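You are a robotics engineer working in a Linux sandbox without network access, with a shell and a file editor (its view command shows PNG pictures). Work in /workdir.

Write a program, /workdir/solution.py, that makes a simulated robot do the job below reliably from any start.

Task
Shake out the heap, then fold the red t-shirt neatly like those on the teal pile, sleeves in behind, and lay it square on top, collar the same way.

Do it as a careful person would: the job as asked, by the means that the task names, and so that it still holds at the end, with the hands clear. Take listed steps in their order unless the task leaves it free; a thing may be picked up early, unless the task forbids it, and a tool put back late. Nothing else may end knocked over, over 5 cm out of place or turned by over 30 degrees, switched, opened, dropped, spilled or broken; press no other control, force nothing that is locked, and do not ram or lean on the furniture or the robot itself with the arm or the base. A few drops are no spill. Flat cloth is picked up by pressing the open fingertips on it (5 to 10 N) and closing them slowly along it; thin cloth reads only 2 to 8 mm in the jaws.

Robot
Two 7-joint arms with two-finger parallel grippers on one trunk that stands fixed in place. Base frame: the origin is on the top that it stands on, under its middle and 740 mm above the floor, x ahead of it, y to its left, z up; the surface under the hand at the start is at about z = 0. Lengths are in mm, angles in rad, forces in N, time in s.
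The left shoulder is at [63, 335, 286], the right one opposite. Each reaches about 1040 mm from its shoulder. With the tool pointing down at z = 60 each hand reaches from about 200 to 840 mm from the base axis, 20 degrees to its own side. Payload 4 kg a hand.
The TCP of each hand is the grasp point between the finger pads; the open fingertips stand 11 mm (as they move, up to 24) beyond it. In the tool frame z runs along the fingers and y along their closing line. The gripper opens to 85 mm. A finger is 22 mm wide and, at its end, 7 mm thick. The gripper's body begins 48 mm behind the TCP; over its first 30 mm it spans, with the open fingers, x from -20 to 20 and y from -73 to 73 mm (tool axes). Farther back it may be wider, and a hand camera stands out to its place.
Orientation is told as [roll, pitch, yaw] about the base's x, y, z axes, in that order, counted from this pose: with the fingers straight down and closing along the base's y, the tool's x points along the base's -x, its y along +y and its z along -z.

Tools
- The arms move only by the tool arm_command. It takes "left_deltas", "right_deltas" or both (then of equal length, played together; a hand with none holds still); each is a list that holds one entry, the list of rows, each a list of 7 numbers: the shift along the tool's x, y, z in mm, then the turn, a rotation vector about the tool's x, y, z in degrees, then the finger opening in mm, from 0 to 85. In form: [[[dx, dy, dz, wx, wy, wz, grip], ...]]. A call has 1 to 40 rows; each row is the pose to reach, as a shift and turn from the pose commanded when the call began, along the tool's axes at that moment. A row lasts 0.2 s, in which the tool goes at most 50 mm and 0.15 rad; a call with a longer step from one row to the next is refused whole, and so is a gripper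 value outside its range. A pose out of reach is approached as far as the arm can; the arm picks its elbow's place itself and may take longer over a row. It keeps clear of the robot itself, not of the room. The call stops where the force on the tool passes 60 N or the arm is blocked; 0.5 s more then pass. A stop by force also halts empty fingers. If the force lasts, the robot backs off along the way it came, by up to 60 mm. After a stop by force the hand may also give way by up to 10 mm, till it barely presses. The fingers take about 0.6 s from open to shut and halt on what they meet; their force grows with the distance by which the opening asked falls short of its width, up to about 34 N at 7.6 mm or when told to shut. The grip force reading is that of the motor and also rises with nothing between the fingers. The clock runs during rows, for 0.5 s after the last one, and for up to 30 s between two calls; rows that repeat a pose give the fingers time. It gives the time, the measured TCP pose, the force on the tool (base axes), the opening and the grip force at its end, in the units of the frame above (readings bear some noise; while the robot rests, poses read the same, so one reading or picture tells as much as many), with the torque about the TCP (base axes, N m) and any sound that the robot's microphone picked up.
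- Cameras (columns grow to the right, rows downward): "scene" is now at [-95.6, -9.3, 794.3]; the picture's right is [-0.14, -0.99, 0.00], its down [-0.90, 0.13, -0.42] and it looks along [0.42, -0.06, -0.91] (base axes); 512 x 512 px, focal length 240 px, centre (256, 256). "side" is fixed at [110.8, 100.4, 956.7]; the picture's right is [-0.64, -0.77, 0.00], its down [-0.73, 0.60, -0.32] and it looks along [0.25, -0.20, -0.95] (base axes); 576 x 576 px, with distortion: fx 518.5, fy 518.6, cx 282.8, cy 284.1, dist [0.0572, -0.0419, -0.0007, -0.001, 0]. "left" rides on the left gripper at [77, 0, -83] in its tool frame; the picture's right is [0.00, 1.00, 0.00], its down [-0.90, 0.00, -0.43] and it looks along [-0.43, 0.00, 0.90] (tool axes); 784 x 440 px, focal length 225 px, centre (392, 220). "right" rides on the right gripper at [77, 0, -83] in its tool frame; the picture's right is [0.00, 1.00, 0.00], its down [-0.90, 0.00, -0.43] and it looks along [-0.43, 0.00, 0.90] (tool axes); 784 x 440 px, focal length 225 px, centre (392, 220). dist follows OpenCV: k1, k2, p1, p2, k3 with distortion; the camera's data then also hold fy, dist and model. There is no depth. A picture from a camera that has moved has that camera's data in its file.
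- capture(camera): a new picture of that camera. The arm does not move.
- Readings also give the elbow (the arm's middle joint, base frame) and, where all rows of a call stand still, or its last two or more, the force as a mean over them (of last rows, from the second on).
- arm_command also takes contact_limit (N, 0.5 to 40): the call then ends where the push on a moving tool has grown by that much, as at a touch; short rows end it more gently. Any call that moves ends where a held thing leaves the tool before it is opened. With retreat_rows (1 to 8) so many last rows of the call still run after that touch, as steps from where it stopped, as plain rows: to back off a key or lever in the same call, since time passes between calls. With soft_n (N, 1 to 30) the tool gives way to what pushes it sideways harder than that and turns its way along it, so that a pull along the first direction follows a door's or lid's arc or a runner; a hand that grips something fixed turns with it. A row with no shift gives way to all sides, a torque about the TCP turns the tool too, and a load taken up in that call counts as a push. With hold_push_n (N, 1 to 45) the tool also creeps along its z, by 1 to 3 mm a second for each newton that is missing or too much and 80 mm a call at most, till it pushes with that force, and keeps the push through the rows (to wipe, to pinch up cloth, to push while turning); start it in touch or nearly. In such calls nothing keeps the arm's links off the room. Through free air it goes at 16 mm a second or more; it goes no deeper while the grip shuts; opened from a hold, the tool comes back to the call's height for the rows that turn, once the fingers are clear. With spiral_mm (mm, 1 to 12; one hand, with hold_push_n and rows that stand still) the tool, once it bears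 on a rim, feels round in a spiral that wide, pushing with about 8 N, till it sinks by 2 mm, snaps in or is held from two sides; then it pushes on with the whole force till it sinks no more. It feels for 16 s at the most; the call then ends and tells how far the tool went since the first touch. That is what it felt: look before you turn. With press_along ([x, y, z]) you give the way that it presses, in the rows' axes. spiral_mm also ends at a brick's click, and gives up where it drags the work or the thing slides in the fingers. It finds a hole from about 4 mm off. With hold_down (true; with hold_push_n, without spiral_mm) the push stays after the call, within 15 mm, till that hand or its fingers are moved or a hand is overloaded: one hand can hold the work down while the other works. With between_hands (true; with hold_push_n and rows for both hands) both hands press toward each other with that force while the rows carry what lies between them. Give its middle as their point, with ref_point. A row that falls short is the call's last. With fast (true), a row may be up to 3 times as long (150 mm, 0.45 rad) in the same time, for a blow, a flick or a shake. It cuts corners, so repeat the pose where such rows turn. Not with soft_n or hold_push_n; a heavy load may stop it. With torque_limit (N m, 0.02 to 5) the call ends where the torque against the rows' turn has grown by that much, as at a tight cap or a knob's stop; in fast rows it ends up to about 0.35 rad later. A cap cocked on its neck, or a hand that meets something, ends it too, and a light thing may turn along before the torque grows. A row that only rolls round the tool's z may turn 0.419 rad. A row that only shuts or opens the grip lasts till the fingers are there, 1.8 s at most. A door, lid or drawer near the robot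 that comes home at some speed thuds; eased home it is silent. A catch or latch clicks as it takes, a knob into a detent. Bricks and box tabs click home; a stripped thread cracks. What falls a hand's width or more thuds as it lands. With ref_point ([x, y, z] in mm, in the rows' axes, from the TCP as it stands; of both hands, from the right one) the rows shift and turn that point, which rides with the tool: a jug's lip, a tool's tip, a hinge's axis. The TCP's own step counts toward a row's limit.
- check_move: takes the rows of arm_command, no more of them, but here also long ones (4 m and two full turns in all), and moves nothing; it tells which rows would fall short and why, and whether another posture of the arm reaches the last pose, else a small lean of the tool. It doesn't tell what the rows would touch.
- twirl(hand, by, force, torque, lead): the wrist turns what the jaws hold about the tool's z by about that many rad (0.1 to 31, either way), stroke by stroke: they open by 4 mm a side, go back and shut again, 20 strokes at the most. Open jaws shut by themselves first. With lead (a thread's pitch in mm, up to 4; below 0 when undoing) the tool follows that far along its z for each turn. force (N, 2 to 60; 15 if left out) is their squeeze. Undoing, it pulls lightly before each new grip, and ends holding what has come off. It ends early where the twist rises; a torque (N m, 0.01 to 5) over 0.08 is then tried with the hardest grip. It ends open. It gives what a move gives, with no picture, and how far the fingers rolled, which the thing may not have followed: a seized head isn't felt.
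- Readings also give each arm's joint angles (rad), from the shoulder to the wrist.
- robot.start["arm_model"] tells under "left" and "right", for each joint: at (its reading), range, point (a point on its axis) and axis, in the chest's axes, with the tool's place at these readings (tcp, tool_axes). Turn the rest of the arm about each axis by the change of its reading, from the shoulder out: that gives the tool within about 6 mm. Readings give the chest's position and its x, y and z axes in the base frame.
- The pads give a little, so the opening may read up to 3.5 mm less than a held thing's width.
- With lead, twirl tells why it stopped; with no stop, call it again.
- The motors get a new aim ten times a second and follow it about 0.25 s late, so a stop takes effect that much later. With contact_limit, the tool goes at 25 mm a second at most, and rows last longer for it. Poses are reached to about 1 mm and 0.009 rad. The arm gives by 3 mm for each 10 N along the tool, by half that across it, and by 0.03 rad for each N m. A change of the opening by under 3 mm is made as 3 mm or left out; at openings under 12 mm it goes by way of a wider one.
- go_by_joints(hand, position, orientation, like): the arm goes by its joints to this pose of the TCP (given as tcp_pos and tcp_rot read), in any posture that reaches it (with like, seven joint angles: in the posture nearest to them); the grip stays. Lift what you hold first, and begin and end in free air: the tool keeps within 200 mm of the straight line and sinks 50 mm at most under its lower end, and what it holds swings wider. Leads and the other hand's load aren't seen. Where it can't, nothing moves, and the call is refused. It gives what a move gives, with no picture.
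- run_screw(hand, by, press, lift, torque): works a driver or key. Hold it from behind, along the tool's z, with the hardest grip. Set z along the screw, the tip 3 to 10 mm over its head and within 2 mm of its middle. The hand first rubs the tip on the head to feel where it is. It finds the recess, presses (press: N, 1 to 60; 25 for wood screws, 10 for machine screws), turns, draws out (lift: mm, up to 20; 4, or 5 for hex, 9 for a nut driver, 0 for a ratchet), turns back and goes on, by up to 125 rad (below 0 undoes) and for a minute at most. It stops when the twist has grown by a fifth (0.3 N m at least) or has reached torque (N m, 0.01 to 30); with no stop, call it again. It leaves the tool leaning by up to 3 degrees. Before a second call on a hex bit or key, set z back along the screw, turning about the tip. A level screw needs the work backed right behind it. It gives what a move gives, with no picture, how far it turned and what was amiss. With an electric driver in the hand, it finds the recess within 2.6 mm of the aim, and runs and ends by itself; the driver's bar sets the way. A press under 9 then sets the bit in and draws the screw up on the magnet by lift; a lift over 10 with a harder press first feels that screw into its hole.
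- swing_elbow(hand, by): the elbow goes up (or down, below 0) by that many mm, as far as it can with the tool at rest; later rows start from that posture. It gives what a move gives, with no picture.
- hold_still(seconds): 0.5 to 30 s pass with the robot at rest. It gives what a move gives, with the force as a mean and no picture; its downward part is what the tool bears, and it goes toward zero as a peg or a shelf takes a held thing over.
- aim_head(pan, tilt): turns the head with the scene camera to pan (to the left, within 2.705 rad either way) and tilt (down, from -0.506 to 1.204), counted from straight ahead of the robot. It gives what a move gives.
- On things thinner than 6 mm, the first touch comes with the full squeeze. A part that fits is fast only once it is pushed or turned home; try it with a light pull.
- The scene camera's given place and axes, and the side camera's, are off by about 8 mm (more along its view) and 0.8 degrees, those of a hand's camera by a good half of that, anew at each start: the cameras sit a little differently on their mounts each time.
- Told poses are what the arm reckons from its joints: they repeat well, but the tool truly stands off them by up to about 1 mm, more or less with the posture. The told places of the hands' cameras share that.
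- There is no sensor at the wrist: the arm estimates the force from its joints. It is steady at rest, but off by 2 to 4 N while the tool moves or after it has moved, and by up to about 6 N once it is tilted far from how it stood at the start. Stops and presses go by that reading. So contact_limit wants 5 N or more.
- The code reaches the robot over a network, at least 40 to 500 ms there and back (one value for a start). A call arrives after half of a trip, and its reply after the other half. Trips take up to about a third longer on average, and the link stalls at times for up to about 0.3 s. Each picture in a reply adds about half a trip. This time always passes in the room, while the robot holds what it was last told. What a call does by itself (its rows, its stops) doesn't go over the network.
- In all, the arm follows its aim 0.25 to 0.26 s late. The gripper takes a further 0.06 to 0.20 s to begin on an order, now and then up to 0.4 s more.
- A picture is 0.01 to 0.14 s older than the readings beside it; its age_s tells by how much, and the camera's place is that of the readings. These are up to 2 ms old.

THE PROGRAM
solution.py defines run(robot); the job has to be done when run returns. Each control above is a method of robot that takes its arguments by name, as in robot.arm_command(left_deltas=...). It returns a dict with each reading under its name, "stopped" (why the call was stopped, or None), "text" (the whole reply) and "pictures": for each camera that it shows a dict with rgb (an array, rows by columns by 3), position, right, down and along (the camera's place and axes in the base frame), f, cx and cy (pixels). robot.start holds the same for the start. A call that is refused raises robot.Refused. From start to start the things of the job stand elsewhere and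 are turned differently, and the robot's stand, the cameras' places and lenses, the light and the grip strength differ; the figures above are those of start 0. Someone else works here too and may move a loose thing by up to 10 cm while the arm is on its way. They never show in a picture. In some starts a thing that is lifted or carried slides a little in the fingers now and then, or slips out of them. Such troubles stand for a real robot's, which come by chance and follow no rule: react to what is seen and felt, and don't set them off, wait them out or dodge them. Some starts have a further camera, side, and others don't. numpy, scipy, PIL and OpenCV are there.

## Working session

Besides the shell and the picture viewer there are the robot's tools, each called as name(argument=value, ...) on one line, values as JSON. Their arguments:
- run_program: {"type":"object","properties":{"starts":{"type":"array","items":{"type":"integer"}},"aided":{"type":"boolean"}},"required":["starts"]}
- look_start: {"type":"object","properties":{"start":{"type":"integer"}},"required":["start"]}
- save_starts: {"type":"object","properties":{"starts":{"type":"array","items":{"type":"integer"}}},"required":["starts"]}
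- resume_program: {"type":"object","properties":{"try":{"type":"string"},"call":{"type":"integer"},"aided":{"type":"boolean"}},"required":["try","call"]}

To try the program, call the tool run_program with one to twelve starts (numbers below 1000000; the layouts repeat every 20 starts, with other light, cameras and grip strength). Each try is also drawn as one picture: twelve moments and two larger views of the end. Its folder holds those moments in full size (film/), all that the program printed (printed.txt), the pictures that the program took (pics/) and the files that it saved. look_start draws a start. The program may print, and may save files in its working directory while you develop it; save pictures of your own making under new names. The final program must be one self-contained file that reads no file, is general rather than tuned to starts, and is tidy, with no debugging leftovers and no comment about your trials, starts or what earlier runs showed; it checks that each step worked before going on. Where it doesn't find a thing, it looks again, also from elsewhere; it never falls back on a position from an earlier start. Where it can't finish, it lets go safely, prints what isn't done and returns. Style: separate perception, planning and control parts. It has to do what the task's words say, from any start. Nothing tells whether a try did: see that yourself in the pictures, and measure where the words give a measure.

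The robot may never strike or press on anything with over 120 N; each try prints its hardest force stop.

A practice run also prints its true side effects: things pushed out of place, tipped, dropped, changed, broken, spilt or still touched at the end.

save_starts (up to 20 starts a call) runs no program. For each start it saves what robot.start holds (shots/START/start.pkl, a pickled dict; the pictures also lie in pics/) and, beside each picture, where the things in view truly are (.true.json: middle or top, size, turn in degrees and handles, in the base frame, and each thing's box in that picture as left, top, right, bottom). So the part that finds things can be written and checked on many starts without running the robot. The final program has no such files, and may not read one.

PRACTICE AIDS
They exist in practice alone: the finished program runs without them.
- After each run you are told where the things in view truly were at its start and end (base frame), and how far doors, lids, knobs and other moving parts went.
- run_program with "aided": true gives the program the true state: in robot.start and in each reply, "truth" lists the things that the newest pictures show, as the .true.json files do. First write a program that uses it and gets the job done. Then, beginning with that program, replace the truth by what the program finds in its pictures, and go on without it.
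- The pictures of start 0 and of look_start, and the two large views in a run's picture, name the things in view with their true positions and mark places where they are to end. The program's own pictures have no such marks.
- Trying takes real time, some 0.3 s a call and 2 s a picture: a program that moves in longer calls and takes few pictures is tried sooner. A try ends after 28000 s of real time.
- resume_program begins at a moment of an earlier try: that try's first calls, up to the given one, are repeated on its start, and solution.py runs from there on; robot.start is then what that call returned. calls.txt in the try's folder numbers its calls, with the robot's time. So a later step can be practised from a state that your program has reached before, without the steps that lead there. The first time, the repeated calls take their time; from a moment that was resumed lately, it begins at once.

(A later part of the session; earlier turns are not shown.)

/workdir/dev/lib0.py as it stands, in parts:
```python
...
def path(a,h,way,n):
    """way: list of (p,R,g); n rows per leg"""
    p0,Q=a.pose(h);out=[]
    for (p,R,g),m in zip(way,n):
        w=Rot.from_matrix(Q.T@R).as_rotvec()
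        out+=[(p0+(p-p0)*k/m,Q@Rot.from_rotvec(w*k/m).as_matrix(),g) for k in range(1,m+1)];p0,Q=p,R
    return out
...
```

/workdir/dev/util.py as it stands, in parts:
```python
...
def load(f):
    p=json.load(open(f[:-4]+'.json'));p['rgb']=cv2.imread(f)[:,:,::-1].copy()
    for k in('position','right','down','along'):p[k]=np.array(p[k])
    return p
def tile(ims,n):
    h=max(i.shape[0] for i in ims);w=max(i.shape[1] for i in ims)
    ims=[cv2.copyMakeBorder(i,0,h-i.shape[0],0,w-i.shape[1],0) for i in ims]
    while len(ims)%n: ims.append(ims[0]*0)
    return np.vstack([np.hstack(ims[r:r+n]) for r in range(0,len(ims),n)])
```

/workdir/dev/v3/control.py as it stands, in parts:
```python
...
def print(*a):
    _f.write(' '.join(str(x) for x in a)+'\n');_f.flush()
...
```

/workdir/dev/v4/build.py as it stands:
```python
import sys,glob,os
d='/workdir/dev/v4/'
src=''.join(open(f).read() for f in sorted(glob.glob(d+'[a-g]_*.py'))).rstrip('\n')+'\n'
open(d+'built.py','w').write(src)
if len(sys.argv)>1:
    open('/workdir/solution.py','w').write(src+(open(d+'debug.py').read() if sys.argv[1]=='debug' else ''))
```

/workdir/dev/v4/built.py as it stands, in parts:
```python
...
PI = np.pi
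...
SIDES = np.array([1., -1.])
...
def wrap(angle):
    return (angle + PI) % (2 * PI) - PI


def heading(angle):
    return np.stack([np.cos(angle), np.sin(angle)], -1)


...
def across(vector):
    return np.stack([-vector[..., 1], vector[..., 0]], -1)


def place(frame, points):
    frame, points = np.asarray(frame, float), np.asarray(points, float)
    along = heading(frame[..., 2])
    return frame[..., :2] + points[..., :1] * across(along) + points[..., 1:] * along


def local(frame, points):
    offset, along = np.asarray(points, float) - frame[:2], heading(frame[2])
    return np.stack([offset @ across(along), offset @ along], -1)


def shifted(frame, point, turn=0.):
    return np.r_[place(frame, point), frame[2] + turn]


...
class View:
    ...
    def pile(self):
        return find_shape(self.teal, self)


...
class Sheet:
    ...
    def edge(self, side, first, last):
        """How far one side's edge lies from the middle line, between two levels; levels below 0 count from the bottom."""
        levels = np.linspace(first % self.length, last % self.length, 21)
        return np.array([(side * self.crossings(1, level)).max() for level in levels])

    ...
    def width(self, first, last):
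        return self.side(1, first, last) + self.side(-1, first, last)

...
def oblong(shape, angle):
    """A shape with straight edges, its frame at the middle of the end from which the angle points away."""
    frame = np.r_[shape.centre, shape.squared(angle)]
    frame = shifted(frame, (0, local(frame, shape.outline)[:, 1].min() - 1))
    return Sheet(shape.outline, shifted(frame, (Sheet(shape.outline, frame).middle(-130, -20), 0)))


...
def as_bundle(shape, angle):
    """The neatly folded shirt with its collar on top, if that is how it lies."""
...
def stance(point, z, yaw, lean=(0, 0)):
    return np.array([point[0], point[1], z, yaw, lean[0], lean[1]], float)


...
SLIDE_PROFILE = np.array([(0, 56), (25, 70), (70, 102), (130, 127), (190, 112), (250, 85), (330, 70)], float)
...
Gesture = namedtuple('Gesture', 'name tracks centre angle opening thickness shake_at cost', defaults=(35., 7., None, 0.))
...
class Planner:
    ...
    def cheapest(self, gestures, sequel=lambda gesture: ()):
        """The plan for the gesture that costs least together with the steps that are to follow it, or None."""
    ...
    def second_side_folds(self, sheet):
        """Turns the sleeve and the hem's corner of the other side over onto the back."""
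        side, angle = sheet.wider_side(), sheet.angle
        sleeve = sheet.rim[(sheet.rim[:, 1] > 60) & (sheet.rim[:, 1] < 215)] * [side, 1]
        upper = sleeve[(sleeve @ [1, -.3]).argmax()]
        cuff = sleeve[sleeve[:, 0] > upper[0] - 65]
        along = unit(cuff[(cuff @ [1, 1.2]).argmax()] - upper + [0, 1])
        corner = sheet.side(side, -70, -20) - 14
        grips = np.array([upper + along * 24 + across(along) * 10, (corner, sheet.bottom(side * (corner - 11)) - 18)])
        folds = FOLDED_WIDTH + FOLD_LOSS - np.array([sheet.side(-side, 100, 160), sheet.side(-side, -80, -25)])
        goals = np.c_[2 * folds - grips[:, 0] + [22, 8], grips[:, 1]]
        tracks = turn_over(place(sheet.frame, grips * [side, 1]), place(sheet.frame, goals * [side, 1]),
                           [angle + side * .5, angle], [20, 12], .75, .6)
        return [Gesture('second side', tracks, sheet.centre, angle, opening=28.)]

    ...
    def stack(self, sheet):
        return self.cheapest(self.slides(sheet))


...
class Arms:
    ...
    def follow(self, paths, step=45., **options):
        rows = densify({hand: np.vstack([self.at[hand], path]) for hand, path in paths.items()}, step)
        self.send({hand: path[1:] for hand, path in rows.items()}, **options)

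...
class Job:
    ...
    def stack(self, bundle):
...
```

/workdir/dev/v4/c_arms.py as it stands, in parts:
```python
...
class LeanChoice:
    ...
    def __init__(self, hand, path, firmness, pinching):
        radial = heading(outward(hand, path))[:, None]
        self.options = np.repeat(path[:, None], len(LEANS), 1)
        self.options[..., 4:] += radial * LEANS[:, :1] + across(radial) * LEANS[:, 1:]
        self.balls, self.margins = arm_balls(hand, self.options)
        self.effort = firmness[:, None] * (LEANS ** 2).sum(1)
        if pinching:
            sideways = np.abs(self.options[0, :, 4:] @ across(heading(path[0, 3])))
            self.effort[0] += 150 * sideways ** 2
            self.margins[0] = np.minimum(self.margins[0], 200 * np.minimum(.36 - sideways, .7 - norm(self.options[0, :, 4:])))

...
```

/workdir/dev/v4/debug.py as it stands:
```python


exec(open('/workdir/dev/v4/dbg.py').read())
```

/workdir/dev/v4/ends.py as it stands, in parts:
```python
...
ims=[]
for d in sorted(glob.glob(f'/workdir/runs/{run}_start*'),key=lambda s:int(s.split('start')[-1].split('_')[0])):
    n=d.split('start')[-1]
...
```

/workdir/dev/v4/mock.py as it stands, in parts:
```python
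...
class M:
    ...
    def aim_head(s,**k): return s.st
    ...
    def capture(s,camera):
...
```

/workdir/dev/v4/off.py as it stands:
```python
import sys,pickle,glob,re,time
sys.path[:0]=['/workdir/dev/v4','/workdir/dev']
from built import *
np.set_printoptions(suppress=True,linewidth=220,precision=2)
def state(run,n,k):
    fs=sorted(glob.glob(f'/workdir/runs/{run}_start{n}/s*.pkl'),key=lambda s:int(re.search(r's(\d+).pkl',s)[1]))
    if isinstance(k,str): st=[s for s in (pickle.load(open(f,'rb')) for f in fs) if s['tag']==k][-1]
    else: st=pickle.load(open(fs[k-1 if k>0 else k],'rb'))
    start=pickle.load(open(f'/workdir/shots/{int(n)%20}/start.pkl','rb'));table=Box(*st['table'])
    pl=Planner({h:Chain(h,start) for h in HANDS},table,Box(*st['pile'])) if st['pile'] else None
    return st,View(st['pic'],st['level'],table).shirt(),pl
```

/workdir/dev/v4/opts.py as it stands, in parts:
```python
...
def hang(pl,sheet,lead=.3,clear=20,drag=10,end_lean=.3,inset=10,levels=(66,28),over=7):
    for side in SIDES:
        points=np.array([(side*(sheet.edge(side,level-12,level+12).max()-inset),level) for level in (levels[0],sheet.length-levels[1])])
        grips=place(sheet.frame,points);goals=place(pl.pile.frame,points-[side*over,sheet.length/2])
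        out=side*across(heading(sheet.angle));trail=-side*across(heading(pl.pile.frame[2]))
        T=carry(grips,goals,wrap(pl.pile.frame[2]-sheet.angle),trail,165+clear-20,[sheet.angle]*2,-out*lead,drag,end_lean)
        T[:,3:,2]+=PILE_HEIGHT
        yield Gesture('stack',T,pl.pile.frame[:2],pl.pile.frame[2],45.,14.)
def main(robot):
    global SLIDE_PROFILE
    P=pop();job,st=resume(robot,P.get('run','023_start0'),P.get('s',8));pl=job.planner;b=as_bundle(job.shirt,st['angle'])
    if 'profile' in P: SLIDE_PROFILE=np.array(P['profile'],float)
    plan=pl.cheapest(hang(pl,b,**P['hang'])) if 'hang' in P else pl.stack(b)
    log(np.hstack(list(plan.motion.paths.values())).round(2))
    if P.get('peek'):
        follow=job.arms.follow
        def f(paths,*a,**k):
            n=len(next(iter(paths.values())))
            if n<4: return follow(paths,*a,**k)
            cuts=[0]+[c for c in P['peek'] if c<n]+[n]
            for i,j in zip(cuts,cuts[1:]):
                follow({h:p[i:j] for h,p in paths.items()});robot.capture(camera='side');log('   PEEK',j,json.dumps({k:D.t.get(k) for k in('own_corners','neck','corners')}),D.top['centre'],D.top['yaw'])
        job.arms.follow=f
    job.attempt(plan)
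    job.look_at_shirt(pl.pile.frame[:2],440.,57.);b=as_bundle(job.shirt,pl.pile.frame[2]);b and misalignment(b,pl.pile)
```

View /workdir/tmp/o.jpg

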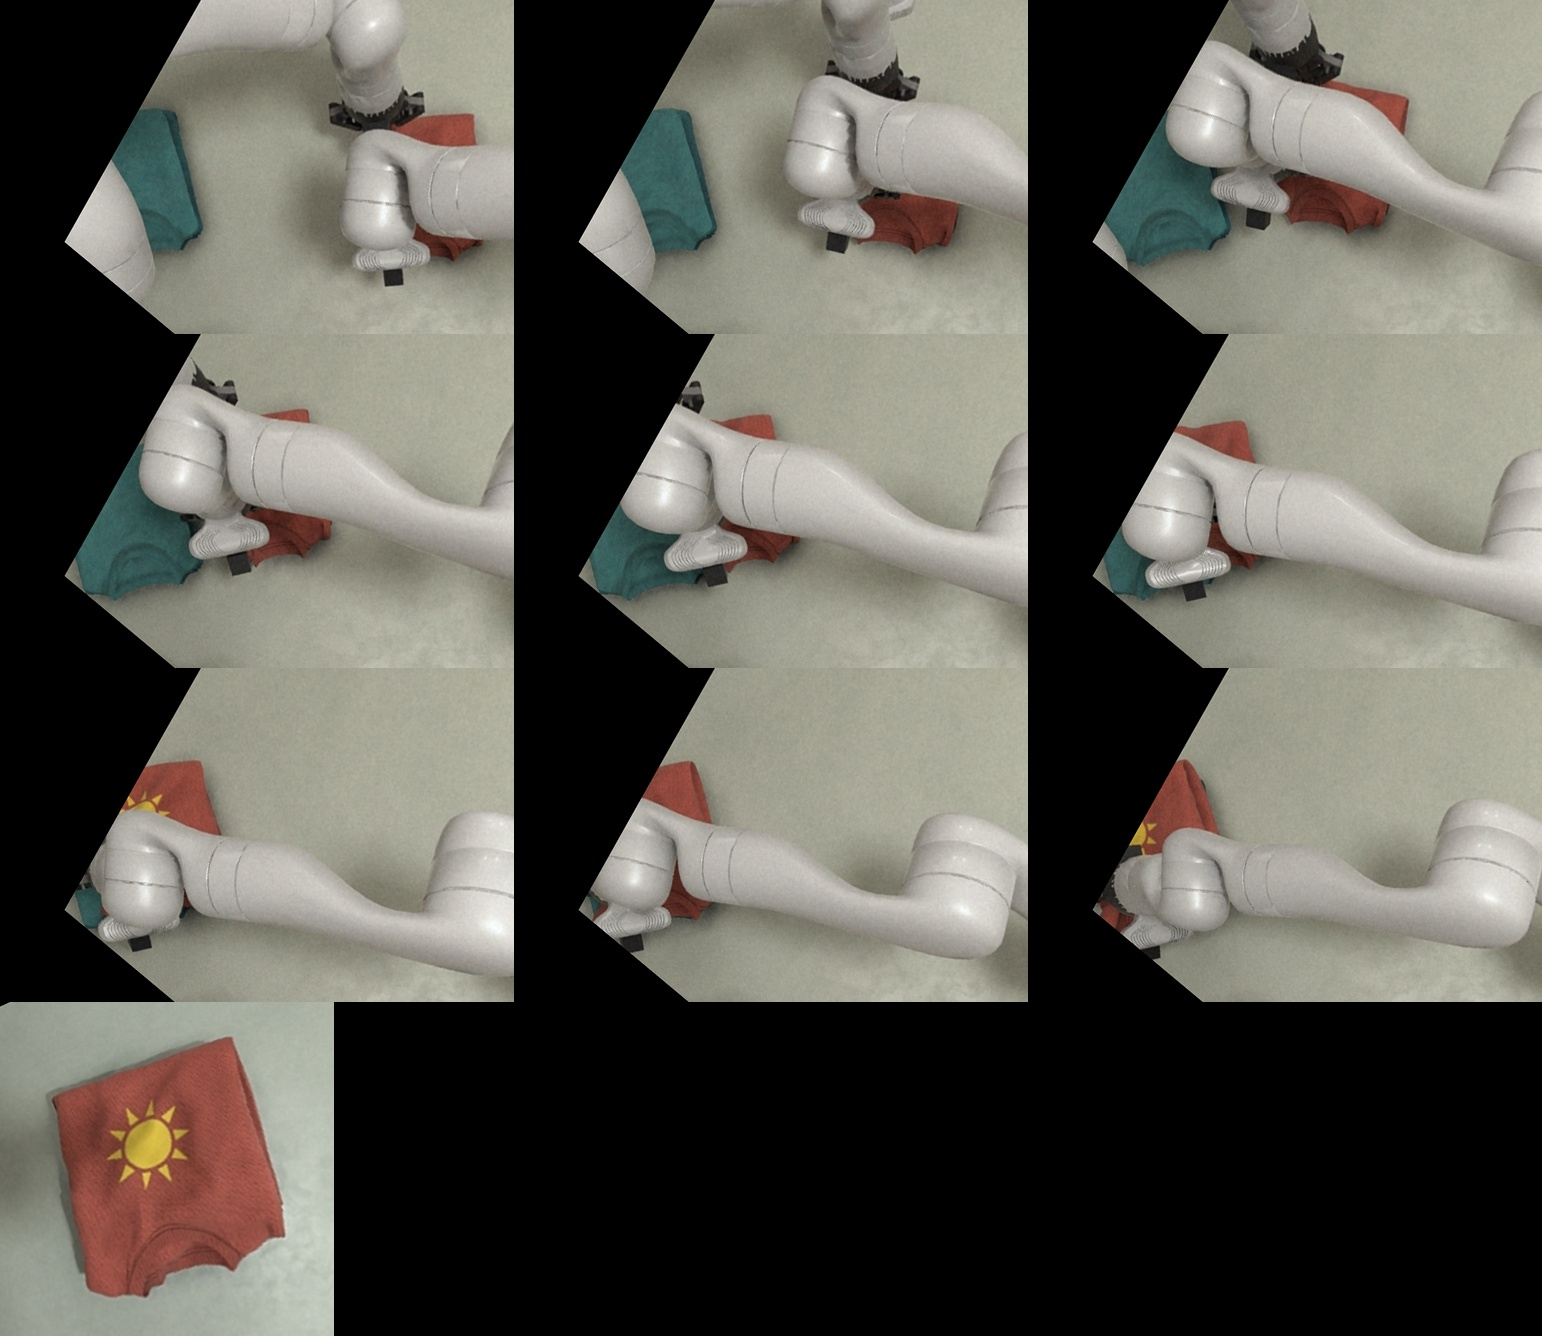

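```bash
cd /workdir/dev/v4; python3 - <<'E'
s=open('opts.py').read()
s=s.replace("if P.get('peek'):","if 'peek' in P:").replace("follow({h:p[i:j] for h,p in paths.items()});robot.capture(camera='side');","follow({h:p[i:j] for h,p in paths.items()},P.get('step',45));robot.capture(camera='scene');")
s=s.replace("    if 'profile' in P:","    robot.aim_head(pan=.6,tilt=1.)\n    if 'profile' in P:")
open('opts.py','w').write(s)
E
cat > peek.py <<'E'
import sys;sys.path.insert(0,'/workdir/dev')
from util import *
ims=[]
for d in sys.argv[2:]:
    d=glob.glob(f'/workdir/runs/{d}_start*')[0]
    for f in sorted(glob.glob(d+'/pics/*scene.png')):
        if '/000_' in f: continue
        ims.append(cv2.resize(cv2.imread(f)[130:380,130:380],(340,340)))
    ims.append(cv2.imread(sorted(glob.glob(d+'/s*.png'))[-1])[130:470,130:470].copy());cv2.putText(ims[-1],d[-12:],(5,20),0,.6,(255,0,0),2)
cv2.imwrite('/workdir/tmp/o.jpg',tile(ims,int(sys.argv[1])))
E
cat > /workdir/tmp/queue.txt <<'E'
peek=[8]
peek=[],step=14
peek=[3,4,5,6],step=25,hang=dict()
E
python3 - <<'E'
from off import *
exec(open('opts.py').read())
st,sh,pl=state('023',0,'cross fold');p=pl.cheapest(hang(pl,as_bundle(sh,st['angle'])));print(p and p.cost)
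P=p.motion.paths;a,b=P.values();print(list(P));print(np.c_[a[:,:3].round(),a[:,3:],b[:,:3].round(),b[:,3:]])
E
```

```text
12.328852058165257
['right', 'left']
[[ 314.   -137.    120.      3.37    0.14   -0.02  432.   -112.    120.      0.23    0.      0.  ]
 [ 314.   -137.      0.      3.37    0.14   -0.02  432.   -112.      0.      0.23    0.      0.  ]
 [ 312.   -130.     66.      3.37    0.14   -0.02  431.   -105.     66.      0.23    0.      0.  ]
 [ 308.   -113.    148.      3.37    0.14   -0.01  427.    -88.    148.      0.23    0.      0.  ]
 [ 305.    -31.    168.      3.37    0.06    0.08  423.     -5.    168.      0.23    0.      0.  ]
 [ 301.     52.    188.      3.37    0.05    0.08  419.     77.    188.      0.23    0.      0.  ]
 [ 297.    135.    207.      3.37    0.09    0.18  415.    160.    207.      0.23    0.      0.  ]
 [ 293.    217.    227.      3.37    0.08    0.18  411.    243.    227.      0.23    0.      0.  ]
 [ 289.    300.    227.      3.37    0.1     0.28  408.    326.    227.      0.23    0.      0.  ]
 [ 285.    383.    227.      3.37    0.13    0.43  404.    408.    227.      0.23    0.      0.  ]
 [ 282.    466.    227.      3.37    0.06    0.61  400.    491.    227.      0.23    0.      0.  ]
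 [ 278.    548.    227.      3.37    0.09    0.8   396.    574.    227.      0.23    0.      0.  ]
 [ 284.    521.    177.      3.37    0.1     0.8   402.    547.    177.      0.23    0.      0.  ]
 [ 298.    462.    113.      3.37    0.1     0.55  416.    488.    113.      0.23   -0.03    0.12]
 [ 311.    407.     66.      3.37   -0.      0.48  429.    432.     66.      0.23   -0.07    0.29]
 [ 318.    378.     56.      3.37   -0.03    0.39  436.    404.     56.      0.23   -0.07    0.29]
 [ 321.    366.     94.      3.37    0.06    0.35  439.    392.     94.      0.23   -0.07    0.29]
 [ 321.    366.    154.      3.37    0.06    0.35  439.    392.    154.      0.23   -0.07    0.29]]
```

resume_program(try="023_start0", call=108, aided=true)

```text
start 0: the program ran to its end; ended at 357 s after 18 calls; force stops 0; side effects: none; picture: runs/025_start0/film.png
truly, at the start (base frame, mm): small red t-shirt middle [196.0, -40.0, 33.0], its own corners (two of the hem, then the upper outer ends) [[121.0, -44.0, 2.0], [182.0, -39.0, 2.0], [236.0, -142.0, 1.0], [141.0, 30.0, 1.0]], the middle of its top edge [279.0, -53.0, 9.0], 19% lying open
truly, at the end (base frame, mm): small red t-shirt middle [348.0, 456.0, 53.0], its own corners (two of the hem, then the upper outer ends) [[294.0, 392.0, 51.0], [260.0, 472.0, 54.0], [303.0, 429.0, 58.0], [314.0, 388.0, 52.0]], the middle of its top edge [241.0, 446.0, 45.0], 30% lying open; folded teal t-shirt middle [341.0, 462.0, 31.0], turned 103.0 degrees; folded teal t-shirt middle [343.0, 449.0, 10.0], turned 101.0 degrees
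```

resume_program(try="023_start0", call=108, aided=true)

```text
start 0: the program ran to its end; ended at 365 s after 17 calls; force stops 0; side effects: none; picture: runs/026_start0/film.png
truly, at the start (base frame, mm): small red t-shirt middle [196.0, -40.0, 33.0], its own corners (two of the hem, then the upper outer ends) [[121.0, -44.0, 2.0], [182.0, -39.0, 2.0], [236.0, -142.0, 1.0], [141.0, 30.0, 1.0]], the middle of its top edge [279.0, -53.0, 9.0], 19% lying open
truly, at the end (base frame, mm): small red t-shirt middle [346.0, 458.0, 54.0], its own corners (two of the hem, then the upper outer ends) [[291.0, 397.0, 51.0], [255.0, 490.0, 51.0], [305.0, 431.0, 60.0], [311.0, 392.0, 52.0]], the middle of its top edge [240.0, 445.0, 43.0], 29% lying open; folded teal t-shirt middle [340.0, 464.0, 31.0], turned 103.0 degrees; folded teal t-shirt middle [343.0, 449.0, 10.0], turned 100.0 degrees
```

resume_program(try="023_start0", call=108, aided=true)

```text
start 0: the program ran to its end; ended at 366 s after 23 calls; force stops 0; side effects: none; picture: runs/027_start0/film.png
truly, at the start (base frame, mm): small red t-shirt middle [196.0, -40.0, 33.0], its own corners (two of the hem, then the upper outer ends) [[121.0, -44.0, 2.0], [182.0, -39.0, 2.0], [236.0, -142.0, 1.0], [141.0, 30.0, 1.0]], the middle of its top edge [279.0, -53.0, 9.0], 19% lying open
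truly, at the end (base frame, mm): small red t-shirt middle [349.0, 447.0, 59.0], its own corners (two of the hem, then the upper outer ends) [[276.0, 409.0, 63.0], [323.0, 388.0, 43.0], [290.0, 409.0, 52.0], [298.0, 407.0, 69.0]], the middle of its top edge [250.0, 426.0, 46.0], 25% lying open; folded teal t-shirt middle [342.0, 458.0, 31.0], turned 103.0 degrees; folded teal t-shirt middle [343.0, 448.0, 10.0], turned 101.0 degrees
```

```bash
cd /workdir; rm -f tmp/o.jpg; python3 dev/v4/peek.py 6 025 026 027; grep -hE 'VARIANT|CHECK|MISAL|CRASH|TROUBLE' runs/02[567]_start0/log.txt | cut -c1-200
```

```text
VARIANT peek=[8]
CHECK as_bundle 11111 L 215 w 181 181 181 over 4 em [ 10.5 140.5] sq 0.00 bot [ -6.  -6.  -1.  -7. -12. -12.]
CHECK as_bundle 11111 L 224 w 199 192 193 over 6 em [ 14.2 147.4] sq 0.00 bot [ -41.  -41.    6.   -4.  -95. -130.]
MISALIGN 11 Box(frame=array([336.9, 458.4,   0.2]), size=array([198. , 224.1])) Box(frame=array([341.7, 458. ,   0.2]), size=array([180.2, 221.3]))
VARIANT peek=[],step=14
CHECK as_bundle 11111 L 215 w 181 181 181 over 4 em [ 10.5 140.5] sq 0.00 bot [ -6.  -6.  -1.  -7. -12. -12.]
CHECK as_bundle 11111 L 225 w 196 190 190 over 7 em [ 13.2 146.1] sq 0.00 bot [ -55.  -55.    3.   -5. -100. -193.]
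MISALIGN 10 Box(frame=array([337.5, 459.5,   0.2]), size=array([195., 225.])) Box(frame=array([341.7, 458. ,   0.2]), size=array([180.2, 221.3]))
VARIANT peek=[3,4,5,6],step=25,hang=dict()
CHECK as_bundle 11111 L 215 w 181 181 181 over 4 em [ 10.5 140.5] sq 0.00 bot [ -6.  -6.  -1.  -7. -12. -12.]
CHECK as_bundle 11101 L 232 w 165 159 158 over 9 em [  7.1 151.4] sq 0.00 bot [-110. -110.   -4.   -7.  -98.  -98.]
```

View /workdir/tmp/o.jpg

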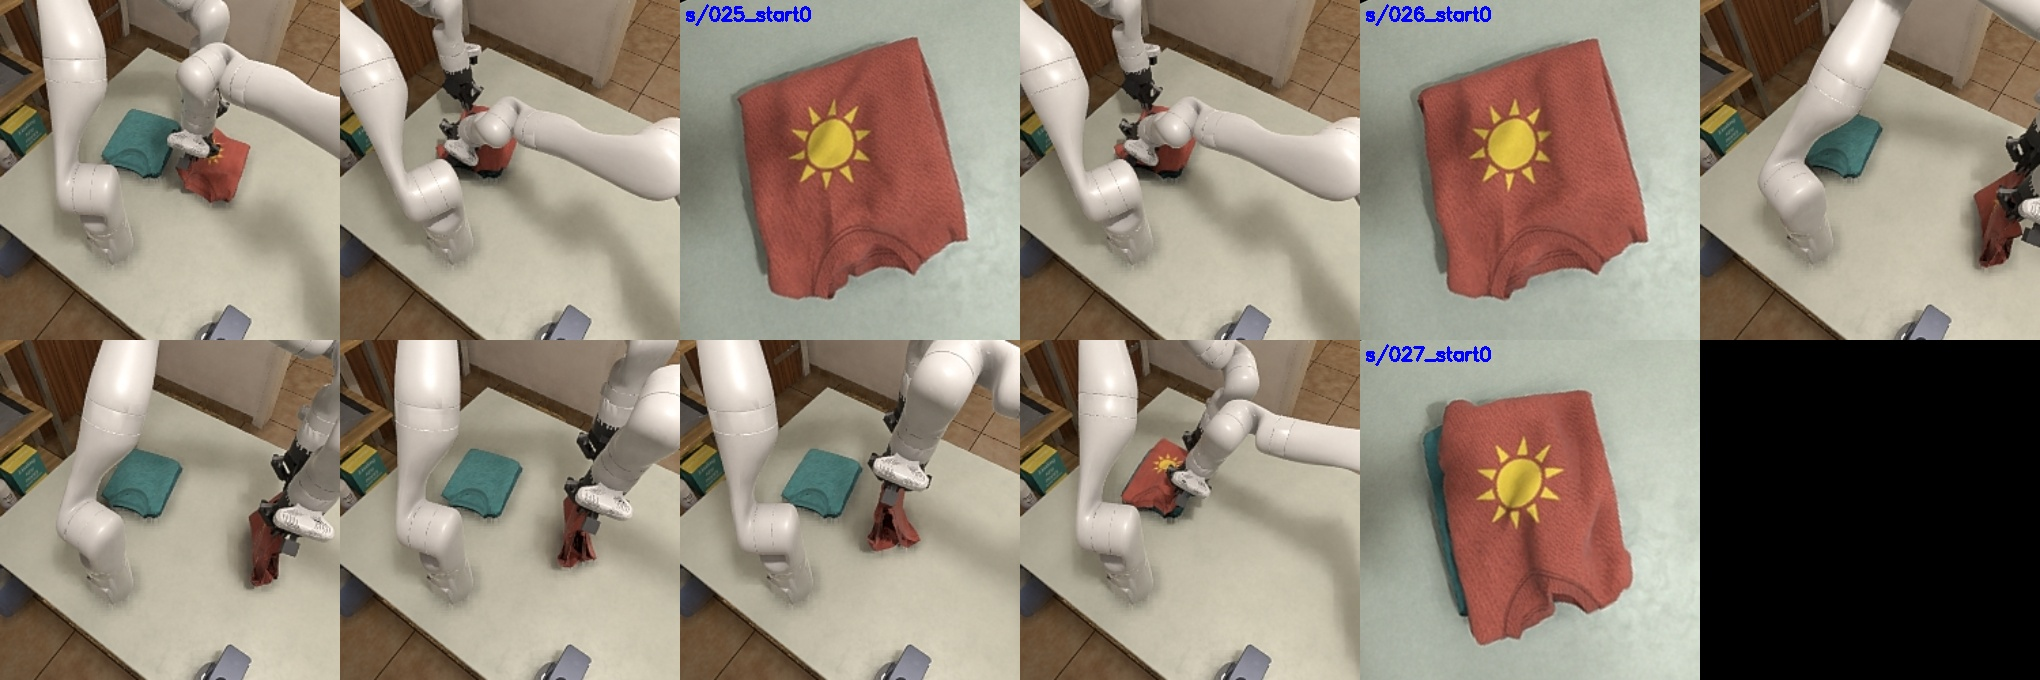

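```bash
cd /workdir/dev/v4; python3 - <<'E'
s=open('opts.py').read()
s=s.replace("def main(robot):","""def via(pl,sheet,frames,inset=10,levels=(66,28),over=7,low=70):
    for side in SIDES:
        points=np.array([(side*(sheet.edge(side,level-12,level+12).max()-inset),level) for level in (levels[0],sheet.length-levels[1])])
        grips,middle=place(sheet.frame,points),points.mean(0)
        start=shifted(sheet.frame,middle,side*PI/2);end=shifted(pl.pile.frame,middle-[side*over,sheet.length/2],side*PI/2);end[2]=start[2]+wrap(end[2]-start[2])
        if local(end,start[:2])[1]>0 or abs(end[2]-start[2])>2 or local(start,end[:2])[1]<0: continue
        F=[(start,0),(start,42)]+[(shifted(end,(a,-b),t),z) for a,b,t,z in frames]+[(shifted(end,(0,-b)),z) for b,z in SLIDE_PROFILE[::-1] if b<frames[-1][1]]
        yield Gesture('stack',np.array([[stance(place(f,g),z,f[2]-side*PI/2,-.1*heading(f[2])*(z>0)) for f,z in F] for g in local(start,grips)]),pl.pile.frame[:2],pl.pile.frame[2],45.,14.)
def main(robot):""")
s=s.replace("if 'hang' in P else pl.stack(b)","if 'hang' in P else pl.cheapest(via(pl,b,**P['via'])) if 'via' in P else pl.stack(b)")
open('opts.py','w').write(s)
E
cat > /workdir/tmp/queue.txt <<'E'
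peek=[3,4],step=16,via=dict(frames=[(-100,400,-.3,70),(-200,230,-.3,100),(0,190,0,112)])
peek=[],step=16,via=dict(frames=[(-100,400,-.3,70),(-160,250,-.8,100),(0,170,0,120)])
E
python3 - <<'E'
from off import *
exec(open('opts.py').read())
st,sh,pl=state('023',0,'cross fold')
for l in open('/workdir/tmp/queue.txt'):
    p=pl.cheapest(via(pl,as_bundle(sh,st['angle']),**eval('dict(%s)'%l)['via']));print(p and p.cost)
    P=p.motion.paths;a,b=P.values();print(list(P));print(np.c_[a[:,:3].round(),a[:,3:],b[:,:3].round(),b[:,3:]][p.motion.marks])
E
```

```text
19.67476253131783
['right', 'left']
[[278.    19.     0.     3.37   0.14   0.03 395.    50.     0.     0.23   0.     0.  ]
 [278.    19.    42.     3.37   0.16  -0.06 395.    50.    42.     0.23   0.02  -0.1 ]
 [471.   172.    70.     3.07   0.2   -0.01 592.   168.    70.    -0.07  -0.01  -0.1 ]
 [530.   361.   100.     3.07   0.33   0.4  651.   356.   100.    -0.07  -0.01  -0.1 ]
 [328.   336.   112.     3.37   0.19   0.32 445.   367.   112.     0.23   0.02  -0.1 ]
 [314.   394.   127.     3.37   0.17   0.33 431.   425.   127.     0.23   0.02  -0.1 ]
 [300.   453.   102.     3.37   0.2    0.48 417.   484.   102.     0.23   0.02  -0.1 ]
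 [290.   497.    70.     3.37   0.09   0.51 407.   528.    70.     0.23   0.02  -0.1 ]
 [284.   521.    56.     3.37   0.13   0.7  401.   552.    56.     0.23   0.02  -0.1 ]
 [283.   525.    96.     3.37   0.13   0.7  400.   556.    96.     0.23   0.02  -0.1 ]]
19.81076657953947
['right', 'left']
[[278.    19.     0.     3.37   0.14   0.03 395.    50.     0.     0.23   0.     0.  ]
 [278.    19.    42.     3.37   0.16  -0.06 395.    50.    42.     0.23   0.02  -0.1 ]
 [471.   172.    70.     3.07   0.2   -0.01 592.   168.    70.    -0.07  -0.01  -0.1 ]
 [504.   361.   100.     2.57   0.27   0.42 608.   299.   100.    -0.57  -0.05  -0.08]
 [323.   355.   120.     3.37   0.18   0.32 440.   387.   120.     0.23   0.02  -0.1 ]
 [314.   394.   127.     3.37   0.17   0.33 431.   425.   127.     0.23   0.02  -0.1 ]
 [300.   453.   102.     3.37   0.2    0.48 417.   484.   102.     0.23   0.02  -0.1 ]
 [290.   497.    70.     3.37   0.09   0.51 407.   528.    70.     0.23   0.02  -0.1 ]
 [284.   521.    56.     3.37   0.13   0.7  401.   552.    56.     0.23   0.02  -0.1 ]
 [283.   525.    96.     3.37   0.13   0.7  400.   556.    96.     0.23   0.02  -0.1 ]]
```

resume_program(try="023_start0", call=108, aided=true)

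```text
start 0: the program ran to its end; ended at 371 s after 21 calls; force stops 0; side effects: none; picture: runs/028_start0/film.png
truly, at the start (base frame, mm): small red t-shirt middle [196.0, -40.0, 33.0], its own corners (two of the hem, then the upper outer ends) [[121.0, -44.0, 2.0], [182.0, -39.0, 2.0], [236.0, -142.0, 1.0], [141.0, 30.0, 1.0]], the middle of its top edge [279.0, -53.0, 9.0], 19% lying open
truly, at the end (base frame, mm): small red t-shirt middle [404.0, 445.0, 38.0], its own corners (two of the hem, then the upper outer ends) [[470.0, 345.0, 7.0], [472.0, 424.0, 20.0], [295.0, 424.0, 45.0], [407.0, 331.0, 1.0]], the middle of its top edge [253.0, 436.0, 43.0], 40% lying open; folded teal t-shirt middle [342.0, 458.0, 31.0], turned 103.0 degrees; folded teal t-shirt middle [343.0, 448.0, 10.0], turned 101.0 degrees
```

resume_program(try="023_start0", call=108, aided=true)

```text
start 0: the program ran to its end; ended at 367 s after 17 calls; force stops 0; side effects: none; picture: runs/029_start0/film.png
truly, at the start (base frame, mm): small red t-shirt middle [196.0, -40.0, 33.0], its own corners (two of the hem, then the upper outer ends) [[121.0, -44.0, 2.0], [182.0, -39.0, 2.0], [236.0, -142.0, 1.0], [141.0, 30.0, 1.0]], the middle of its top edge [279.0, -53.0, 9.0], 19% lying open
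truly, at the end (base frame, mm): small red t-shirt middle [394.0, 442.0, 45.0], its own corners (two of the hem, then the upper outer ends) [[418.0, 330.0, 13.0], [469.0, 391.0, 17.0], [298.0, 424.0, 45.0], [420.0, 338.0, 2.0]], the middle of its top edge [253.0, 435.0, 43.0], 37% lying open; folded teal t-shirt middle [342.0, 458.0, 31.0], turned 103.0 degrees; folded teal t-shirt middle [343.0, 448.0, 10.0], turned 101.0 degrees
```

```bash
cd /workdir; rm -f tmp/o.jpg; python3 dev/v4/peek.py 6 028 029; grep -hE 'VARIANT|CHECK|MISAL|CRASH|TROUBLE|PEEK' runs/02[89]_start0/log.txt | sed 's/{"own.*"corners"//' | cut -c1-200
```

```text
VARIANT peek=[3,4],step=16,via=dict(frames=[(-100,400,-.3,70),(-200,230,-.3,100),(0,190,0,112)])
CHECK as_bundle 11111 L 215 w 181 181 181 over 4 em [ 10.5 140.5] sq 0.00 bot [ -6.  -6.  -1.  -7. -12. -12.]
   PEEK 3 : [[357.0, 156.0, 67.0], [348.0, -10.0, 19.0], [547.0, -27.0, 19.0], [548.0, 138.0, 67.0]]} [342.0, 458.0, 31.0] 103.0
   PEEK 4 : [[451.0, 231.0, 2.0], [402.0, 53.0, 19.0], [598.0, 14.0, 19.0], [615.0, 175.0, 76.0]]} [342.0, 458.0, 31.0] 103.0
   PEEK 13 : [[435.0, 561.0, 59.0], [227.0, 532.0, 72.0], [300.0, 354.0, 48.0], [524.0, 328.0, 9.0]]} [342.0, 458.0, 31.0] 103.0
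CHECK as_bundle 01000 L 272 w 203 215 205 over 24 em [ 28.9 146.4] sq 0.00 bot [  -7.    0.   24.  -29.  -55. -110.]
VARIANT peek=[],step=16,via=dict(frames=[(-100,400,-.3,70),(-160,250,-.8,100),(0,170,0,120)])
CHECK as_bundle 11111 L 215 w 181 181 181 over 4 em [ 10.5 140.5] sq 0.00 bot [ -6.  -6.  -1.  -7. -12. -12.]
   PEEK 13 : [[435.0, 555.0, 58.0], [228.0, 535.0, 67.0], [309.0, 341.0, 36.0], [461.0, 309.0, 2.0]]} [342.0, 458.0, 31.0] 103.0
```

View /workdir/tmp/o.jpg

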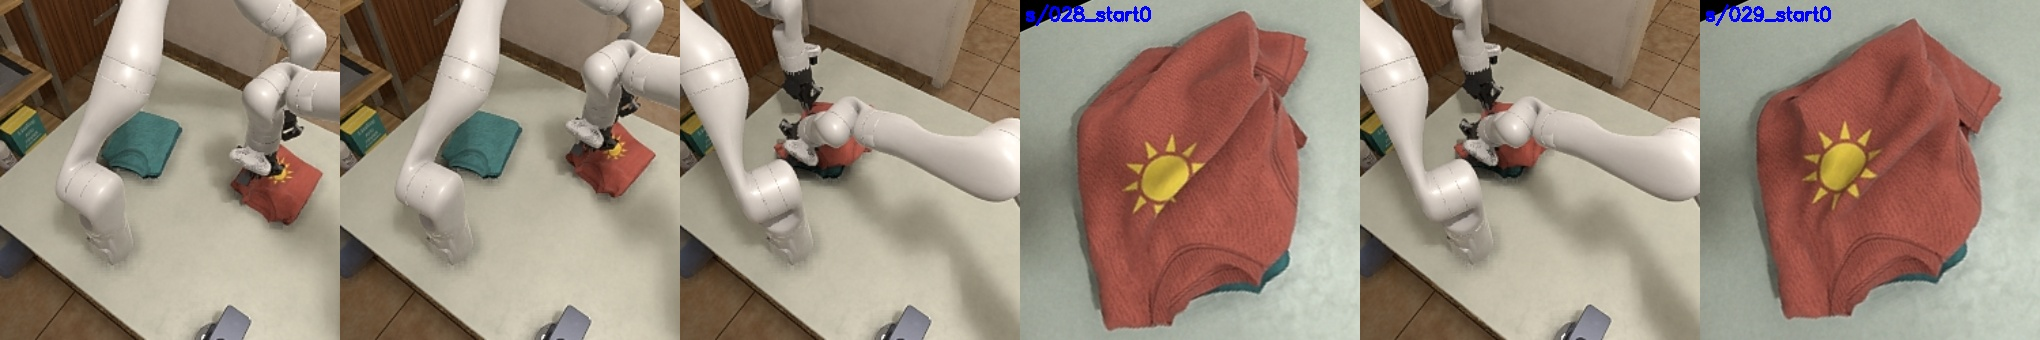

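```bash
cd /workdir; for r in 026 028 029; do sed -n '/GESTURE stack/,$p' runs/${r}_start0/log.txt | grep -E 'pinch|/f |PEEK' | sed 's/"neck.*//' | cut -c1-170; done
```

```text
  #4 arm/f cpu 0.0 real 5 clk 331.2  l [394, 50, 38] F[-2, 0, 2] w44.7 r [275, 18, 38] F[-1, -1, 0] w45.3
  #5 arm/pinch cpu 0.0 real 7 clk 332.3  l [394, 50, 35] F[-1, -1, 4] w44.7 r [275, 19, 33] F[-2, 0, 0] w45.3
  #6 arm/pinch cpu 0.0 real 26 clk 334.9  l [395, 49, 32] F[-1, -2, 6] w3.3 r [276, 19, 32] F[0, -1, 5] w4.8
  #7 arm/pinch cpu 0.0 real 10 clk 336.1  l [395, 50, 36] F[-3, -2, 2] w3.3 r [276, 18, 36] F[0, 0, 0] w4.8
  #8 arm/f cpu 0.0 real 74 clk 344.7  l [452, 337, 120] F[-4, -3, -1] w3.3 r [332, 301, 120] F[-1, -1, -1] w4.8
  #9 arm/f cpu 0.0 real 49 clk 349.7  l [401, 555, 79] F[-3, -1, 2] w3.3 r [282, 506, 76] F[-2, -3, 0] w4.5
   PEEK 13 {"own_corners": [[291.0, 398.0, 51.0], [255.0, 495.0, 48.0], [305.0, 433.0, 60.0], [311.0, 393.0, 52.0]], 
  #12 arm/f cpu 0.0 real 1 clk 353.4  l [400, 559, 179] F[0, 0, 2] w41.1 r [280, 509, 173] F[-3, -2, -2] w41.1
  #4 arm/f cpu 0.0 real 5 clk 331.2  l [395, 51, 38] F[-2, -1, 2] w44.7 r [275, 19, 37] F[-2, -1, 0] w45.3
  #5 arm/pinch cpu 0.0 real 8 clk 332.2  l [395, 50, 35] F[-2, -1, 4] w44.7 r [274, 19, 32] F[-2, 0, 0] w45.3
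  #6 arm/pinch cpu 0.0 real 65 clk 338.0  l [395, 50, 32] F[-2, 0, 7] w3.3 r [276, 18, 32] F[2, -2, 6] w6.0
  #7 arm/pinch cpu 0.0 real 14 clk 339.3  l [395, 50, 36] F[0, 0, 0] w3.3 r [276, 19, 35] F[0, -1, -1] w4.8
  #8 arm/f cpu 0.0 real 36 clk 342.9  l [526, 131, 85] F[-2, 0, 0] w3.3 r [403, 123, 82] F[0, 0, -2] w4.8
   PEEK 3 {"own_corners": [[377.0, 38.0, 9.0], [372.0, 118.0, 13.0], [411.0, 50.0, 25.0], [394.0, 28.0, 11.0]], 
  #10 arm/f cpu 0.0 real 19 clk 344.9  l [592, 170, 94] F[-3, -1, 1] w3.3 r [467, 172, 92] F[0, -1, -2] w4.8
   PEEK 4 {"own_corners": [[436.0, 97.0, 9.0], [440.0, 177.0, 12.0], [471.0, 105.0, 26.0], [452.0, 85.0, 11.0]], 
  #12 arm/f cpu 0.0 real 79 clk 353.9  l [411, 508, 110] F[-1, -2, 1] w3.3 r [292, 463, 108] F[-2, -1, -3] w4.5
  #13 arm/f cpu 0.0 real 22 clk 355.9  l [401, 554, 80] F[-1, -2, 1] w3.3 r [282, 506, 75] F[-1, -2, -3] w4.5
   PEEK 13 {"own_corners": [[469.0, 346.0, 9.0], [471.0, 425.0, 19.0], [295.0, 427.0, 44.0], [407.0, 331.0, 1.0]], 
  #16 arm/f cpu 0.0 real 2 clk 359.6  l [400, 558, 180] F[-2, -1, 0] w41.1 r [280, 509, 173] F[-3, -2, -3] w41.1
  #4 arm/f cpu 0.0 real 6 clk 331.1  l [395, 51, 38] F[-2, -1, 1] w44.7 r [274, 19, 38] F[-1, -1, 0] w45.3
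  #5 arm/pinch cpu 0.0 real 8 clk 332.1  l [395, 50, 35] F[-2, 0, 3] w44.7 r [275, 18, 32] F[-2, 0, 1] w45.3
  #6 arm/pinch cpu 0.0 real 27 clk 334.7  l [395, 50, 32] F[-1, 0, 7] w3.3 r [276, 18, 32] F[1, 0, 8] w4.8
  #7 arm/pinch cpu 0.0 real 12 clk 336.0  l [395, 51, 35] F[-2, -1, 2] w3.3 r [276, 19, 35] F[0, 1, 1] w4.8
  #8 arm/f cpu 0.0 real 82 clk 345.3  l [585, 312, 126] F[-3, -2, 1] w3.3 r [473, 351, 123] F[-2, 0, 0] w4.5
  #9 arm/f cpu 0.0 real 72 clk 352.6  l [401, 554, 79] F[-3, -3, 2] w3.3 r [282, 505, 74] F[-2, -2, -2] w4.5
   PEEK 13 {"own_corners": [[417.0, 330.0, 13.0], [469.0, 391.0, 17.0], [297.0, 426.0, 45.0], [420.0, 338.0, 3.0]], 
  #12 arm/f cpu 0.0 real 1 clk 356.1  l [400, 558, 180] F[-1, -1, 0] w41.1 r [281, 510, 173] F[-2, -2, -4] w41.1
```

```bash
cd /workdir/dev/v4; cat > t_cross.py <<'E'
from off import *
run=sys.argv[1]
for d in sorted(glob.glob(f'/workdir/runs/{run}_start*')):
    n=d.split('start')[-1]
    fs=sorted(glob.glob(d+'/s*.pkl'),key=lambda s:int(re.search(r's(\d+).pkl',s)[1]));tags=[pickle.load(open(f,'rb'))['tag'] for f in fs]
    if 'cross fold' not in tags: continue
    k=tags.index('cross fold')
    a,sa,pl=state(run,n,k);b,sb,_=state(run,n,k+1)
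    S=oblong(sa,a['angle'] if a['tag']=='second side' else a['angle']+PI);B=oblong(sb,b['angle'])
    f=lambda t:local(S.frame,np.array(t['own_corners'][:2]+[t['neck']])[:,:2]).round().astype(int).tolist()
    print(n,'strip L %.0f'%S.length,f(a['truth']),'->',f(b['truth']),'tip',local(S.frame,B.frame[:2]).round(),'L %.0f'%B.length,'w %.0f'%B.width(40,-20),'em',local(B.frame,sb.emblem).round())
E
python3 t_cross.py 023; cd /workdir; python3 - <<'E'
import glob,re,collections
W=collections.defaultdict(list)
for f in glob.glob('runs/023_*/log.txt'):
    L=open(f).read().split('GESTURE ')[1:]
    for g in L:
        p=[l for l in g.split('\n') if 'arm/pinch' in l]
        if len(p)>=3:
            W[g.split(' #')[0]]+=[(int(z),float(w)) for z,w in re.findall(r'(\d+)\] F\[.*?\] w([\d.]+)',p[2]) if float(w)<20]
for k,v in W.items(): print(k,sorted(v,key=lambda x:x[1]))
E
```

```text
0 strip L 424 [[41, 421], [-47, 429], [1, 16]] -> [[39, 409], [-41, 417], [1, 443]] tip [ -1. 447.] L 215 w 181 em [ 11. 140.]
1 strip L 438 [[49, 432], [-49, 428], [-1, 12]] -> [[45, 420], [-57, 413], [-8, 459]] tip [ -2. 476.] L 238 w 198 em [-14. 161.]
10 strip L 443 [[17, 441], [-64, 423], [-8, 18]] -> [[24, 424], [-27, 410], [-6, 443]] tip [ -5. 459.] L 217 w 177 em [ -2. 153.]
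11 strip L 403 [[35, 412], [-51, 399], [0, 3]] -> [[41, 397], [-44, 388], [4, 461]] tip [  5. 464.] L 229 w 176 em [  2. 142.]
13 strip L 430 [[41, 438], [-50, 413], [10, 17]] -> [[40, 426], [-52, 400], [11, 433]] tip [  9. 440.] L 212 w 197 em [-20. 157.]
17 strip L 444 [[37, 444], [-40, 438], [-5, 23]] -> [[32, 430], [-43, 424], [4, 428]] tip [  2. 443.] L 220 w 198 em [ -2. 162.]
2 strip L 414 [[41, 418], [-30, 413], [0, 10]] -> [[45, 404], [-27, 401], [11, 464]] tip [  5. 473.] L 234 w 185 em [  6. 143.]
3 strip L 430 [[47, 427], [-23, 403], [-1, -2]] -> [[50, 409], [-19, 394], [13, 465]] tip [ 11. 481.] L 233 w 184 em [  7. 151.]
4 strip L 432 [[41, 440], [-43, 421], [-6, 19]] -> [[51, 420], [-35, 403], [-2, 447]] tip [  3. 452.] L 223 w 193 em [ 13. 154.]
7 strip L 432 [[28, 434], [-44, 412], [-8, 10]] -> [[29, 417], [-46, 395], [-5, 452]] tip [ -2. 460.] L 228 w 188 em [ -6. 156.]
8 strip L 427 [[21, 416], [-60, 423], [0, 6]] -> [[24, 406], [-35, 412], [-6, 455]] tip [ -1. 464.] L 224 w 171 em [-13. 152.]
draw [(27, 2.8), (30, 3.1), (27, 3.2), (30, 3.2), (27, 3.2), (26, 3.3), (28, 3.3), (28, 3.3), (29, 3.6), (34, 3.6), (30, 3.6), (28, 4.0), (30, 4.3), (26, 4.5), (27, 7.1), (30, 8.8)]
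stretch [(27, 2.0), (27, 2.1), (26, 3.1), (26, 3.2), (26, 3.2), (27, 3.6), (24, 3.6), (26, 3.6), (27, 3.7), (27, 4.0), (26, 4.0), (25, 4.1), (26, 4.4), (27, 4.4), (26, 4.8), (28, 5.2), (26, 5.6), (28, 5.7), (30, 6.0), (29, 6.4), (28, 6.7), (33, 7.2), (30, 7.2), (28, 7.2), (28, 7.5), (27, 7.6), (33, 8.0), (28, 8.4)]
turn [(27, 2.4), (27, 2.8), (26, 3.2), (27, 3.2), (27, 3.2), (26, 3.2), (27, 3.6), (26, 4.0), (27, 4.0), (26, 4.1), (26, 7.2), (27, 8.1)]
spread [(26, 2.0), (27, 2.1), (26, 2.7), (26, 2.8), (26, 2.8), (26, 2.8), (26, 2.8), (28, 2.9), (26, 3.0), (28, 3.2), (26, 3.2), (26, 3.2), (26, 3.3), (27, 3.3), (26, 3.6), (26, 3.6), (26, 3.6), (27, 3.6), (26, 4.0), (27, 4.0), (26, 4.0), (29, 4.5), (30, 4.8), (26, 6.4), (27, 6.7), (26, 8.0)]
first side [(26, 3.2), (26, 3.2), (26, 3.2), (28, 3.2), (26, 3.2), (26, 3.2), (26, 3.3), (27, 3.6), (26, 4.4), (27, 4.8), (26, 4.8), (28, 5.1), (27, 5.6), (27, 5.7), (27, 5.7), (26, 6.0), (27, 6.3), (27, 6.4), (26, 6.4), (27, 6.7), (27, 6.7), (27, 7.2)]
second side [(26, 2.0), (26, 2.0), (26, 2.4), (26, 2.4), (27, 2.7), (27, 2.7), (26, 2.7), (26, 2.7), (28, 2.8), (26, 2.8), (26, 2.9), (27, 3.0), (26, 3.2), (26, 3.2), (26, 3.2), (27, 3.2), (26, 3.3), (26, 3.6), (26, 3.6), (26, 3.6), (27, 3.7), (27, 3.9)]
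cross fold [(29, 0.0), (28, 0.0), (29, 2.0), (30, 2.0), (28, 2.2), (28, 2.3), (29, 2.4), (29, 3.2), (29, 3.2), (30, 3.6), (29, 3.6), (28, 3.6), (28, 4.0), (29, 4.0), (28, 4.1), (28, 4.3), (28, 4.4), (29, 4.4), (29, 4.4), (28, 4.5), (30, 4.5), (28, 4.5), (28, 4.8), (28, 5.2), (28, 6.3), (28, 7.0)]
stack [(32, 3.2), (32, 3.6), (33, 3.6), (32, 3.6), (34, 3.9), (32, 4.1), (29, 4.3), (32, 4.4), (33, 4.4), (33, 4.4), (34, 4.5), (32, 4.8), (33, 4.8), (32, 4.8), (31, 5.2), (29, 5.2), (33, 5.2), (34, 6.0), (33, 6.0), (32, 6.4)]
corners [(30, 3.2), (32, 3.6), (26, 3.6), (28, 4.8), (27, 4.8), (25, 5.6), (26, 6.4), (33, 6.8)]
hem [(26, 2.4), (29, 3.1), (26, 3.2), (27, 6.1)]
```

```bash
cd /workdir/dev/v4; python3 - <<'E'
s=open('c_arms.py').read()
s=s.replace("sideways = np.abs(self.options[0, :, 4:] @ across(heading(path[0, 3])))","sideways = np.abs((self.options[0, :, 4:] - path[0, 4:]) @ across(heading(path[0, 3])))")
open('c_arms.py','w').write(s)
s=open('opts.py').read()
s=s.replace("over=7,low=70):","over=7,low=70,lam=0,op=45.):").replace("-.1*heading(f[2])*(z>0)) for f,z in F] for g in local(start,grips)]),pl.pile.frame[:2],pl.pile.frame[2],45.,14.)","-heading(f[2])*(.1 if z>50 else lam)) for f,z in F] for g in local(start,grips)]),pl.pile.frame[:2],pl.pile.frame[2],op,16.)")
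open('opts.py','w').write(s)
E
python3 build.py debug; cat > /workdir/tmp/queue.txt <<'E'
peek=[2],step=20,via=dict(lam=.24,frames=[(-100,400,-.3,70),(-200,230,-.3,100),(0,190,0,112)])
peek=[2],step=20,via=dict(lam=.22,op=56.,inset=19,frames=[(-100,400,-.3,70),(-200,230,-.3,100),(0,190,0,112)])
E
python3 - <<'E'
from off import *
exec(open('opts.py').read())
st,sh,pl=state('023',0,'cross fold')
for l in open('/workdir/tmp/queue.txt'):
    p=pl.cheapest(via(pl,as_bundle(sh,st['angle']),**eval('dict(%s)'%l)['via']));print(p and p.cost)
    P=p.motion.paths;a,b=P.values();print(list(P));print(np.c_[a[:,:3].round(),a[:,3:],b[:,:3].round(),b[:,3:]][p.motion.marks][:3])
E
```

```text
19.669167124564378
['right', 'left']
[[278.    19.     0.     3.37   0.19  -0.2  395.    50.     0.     0.23   0.05  -0.23]
 [278.    19.    42.     3.37   0.19  -0.2  395.    50.    42.     0.23   0.05  -0.23]
 [471.   172.    70.     3.07   0.2   -0.01 592.   168.    70.    -0.07  -0.01  -0.1 ]]
19.07610832287863
['right', 'left']
[[280.    10.     0.     3.37   0.19  -0.18 397.    41.     0.     0.23   0.05  -0.21]
 [280.    10.    42.     3.37   0.19  -0.18 397.    41.    42.     0.23   0.05  -0.21]
 [473.   164.    70.     3.07   0.2   -0.01 594.   159.    70.    -0.07  -0.01  -0.1 ]]
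```

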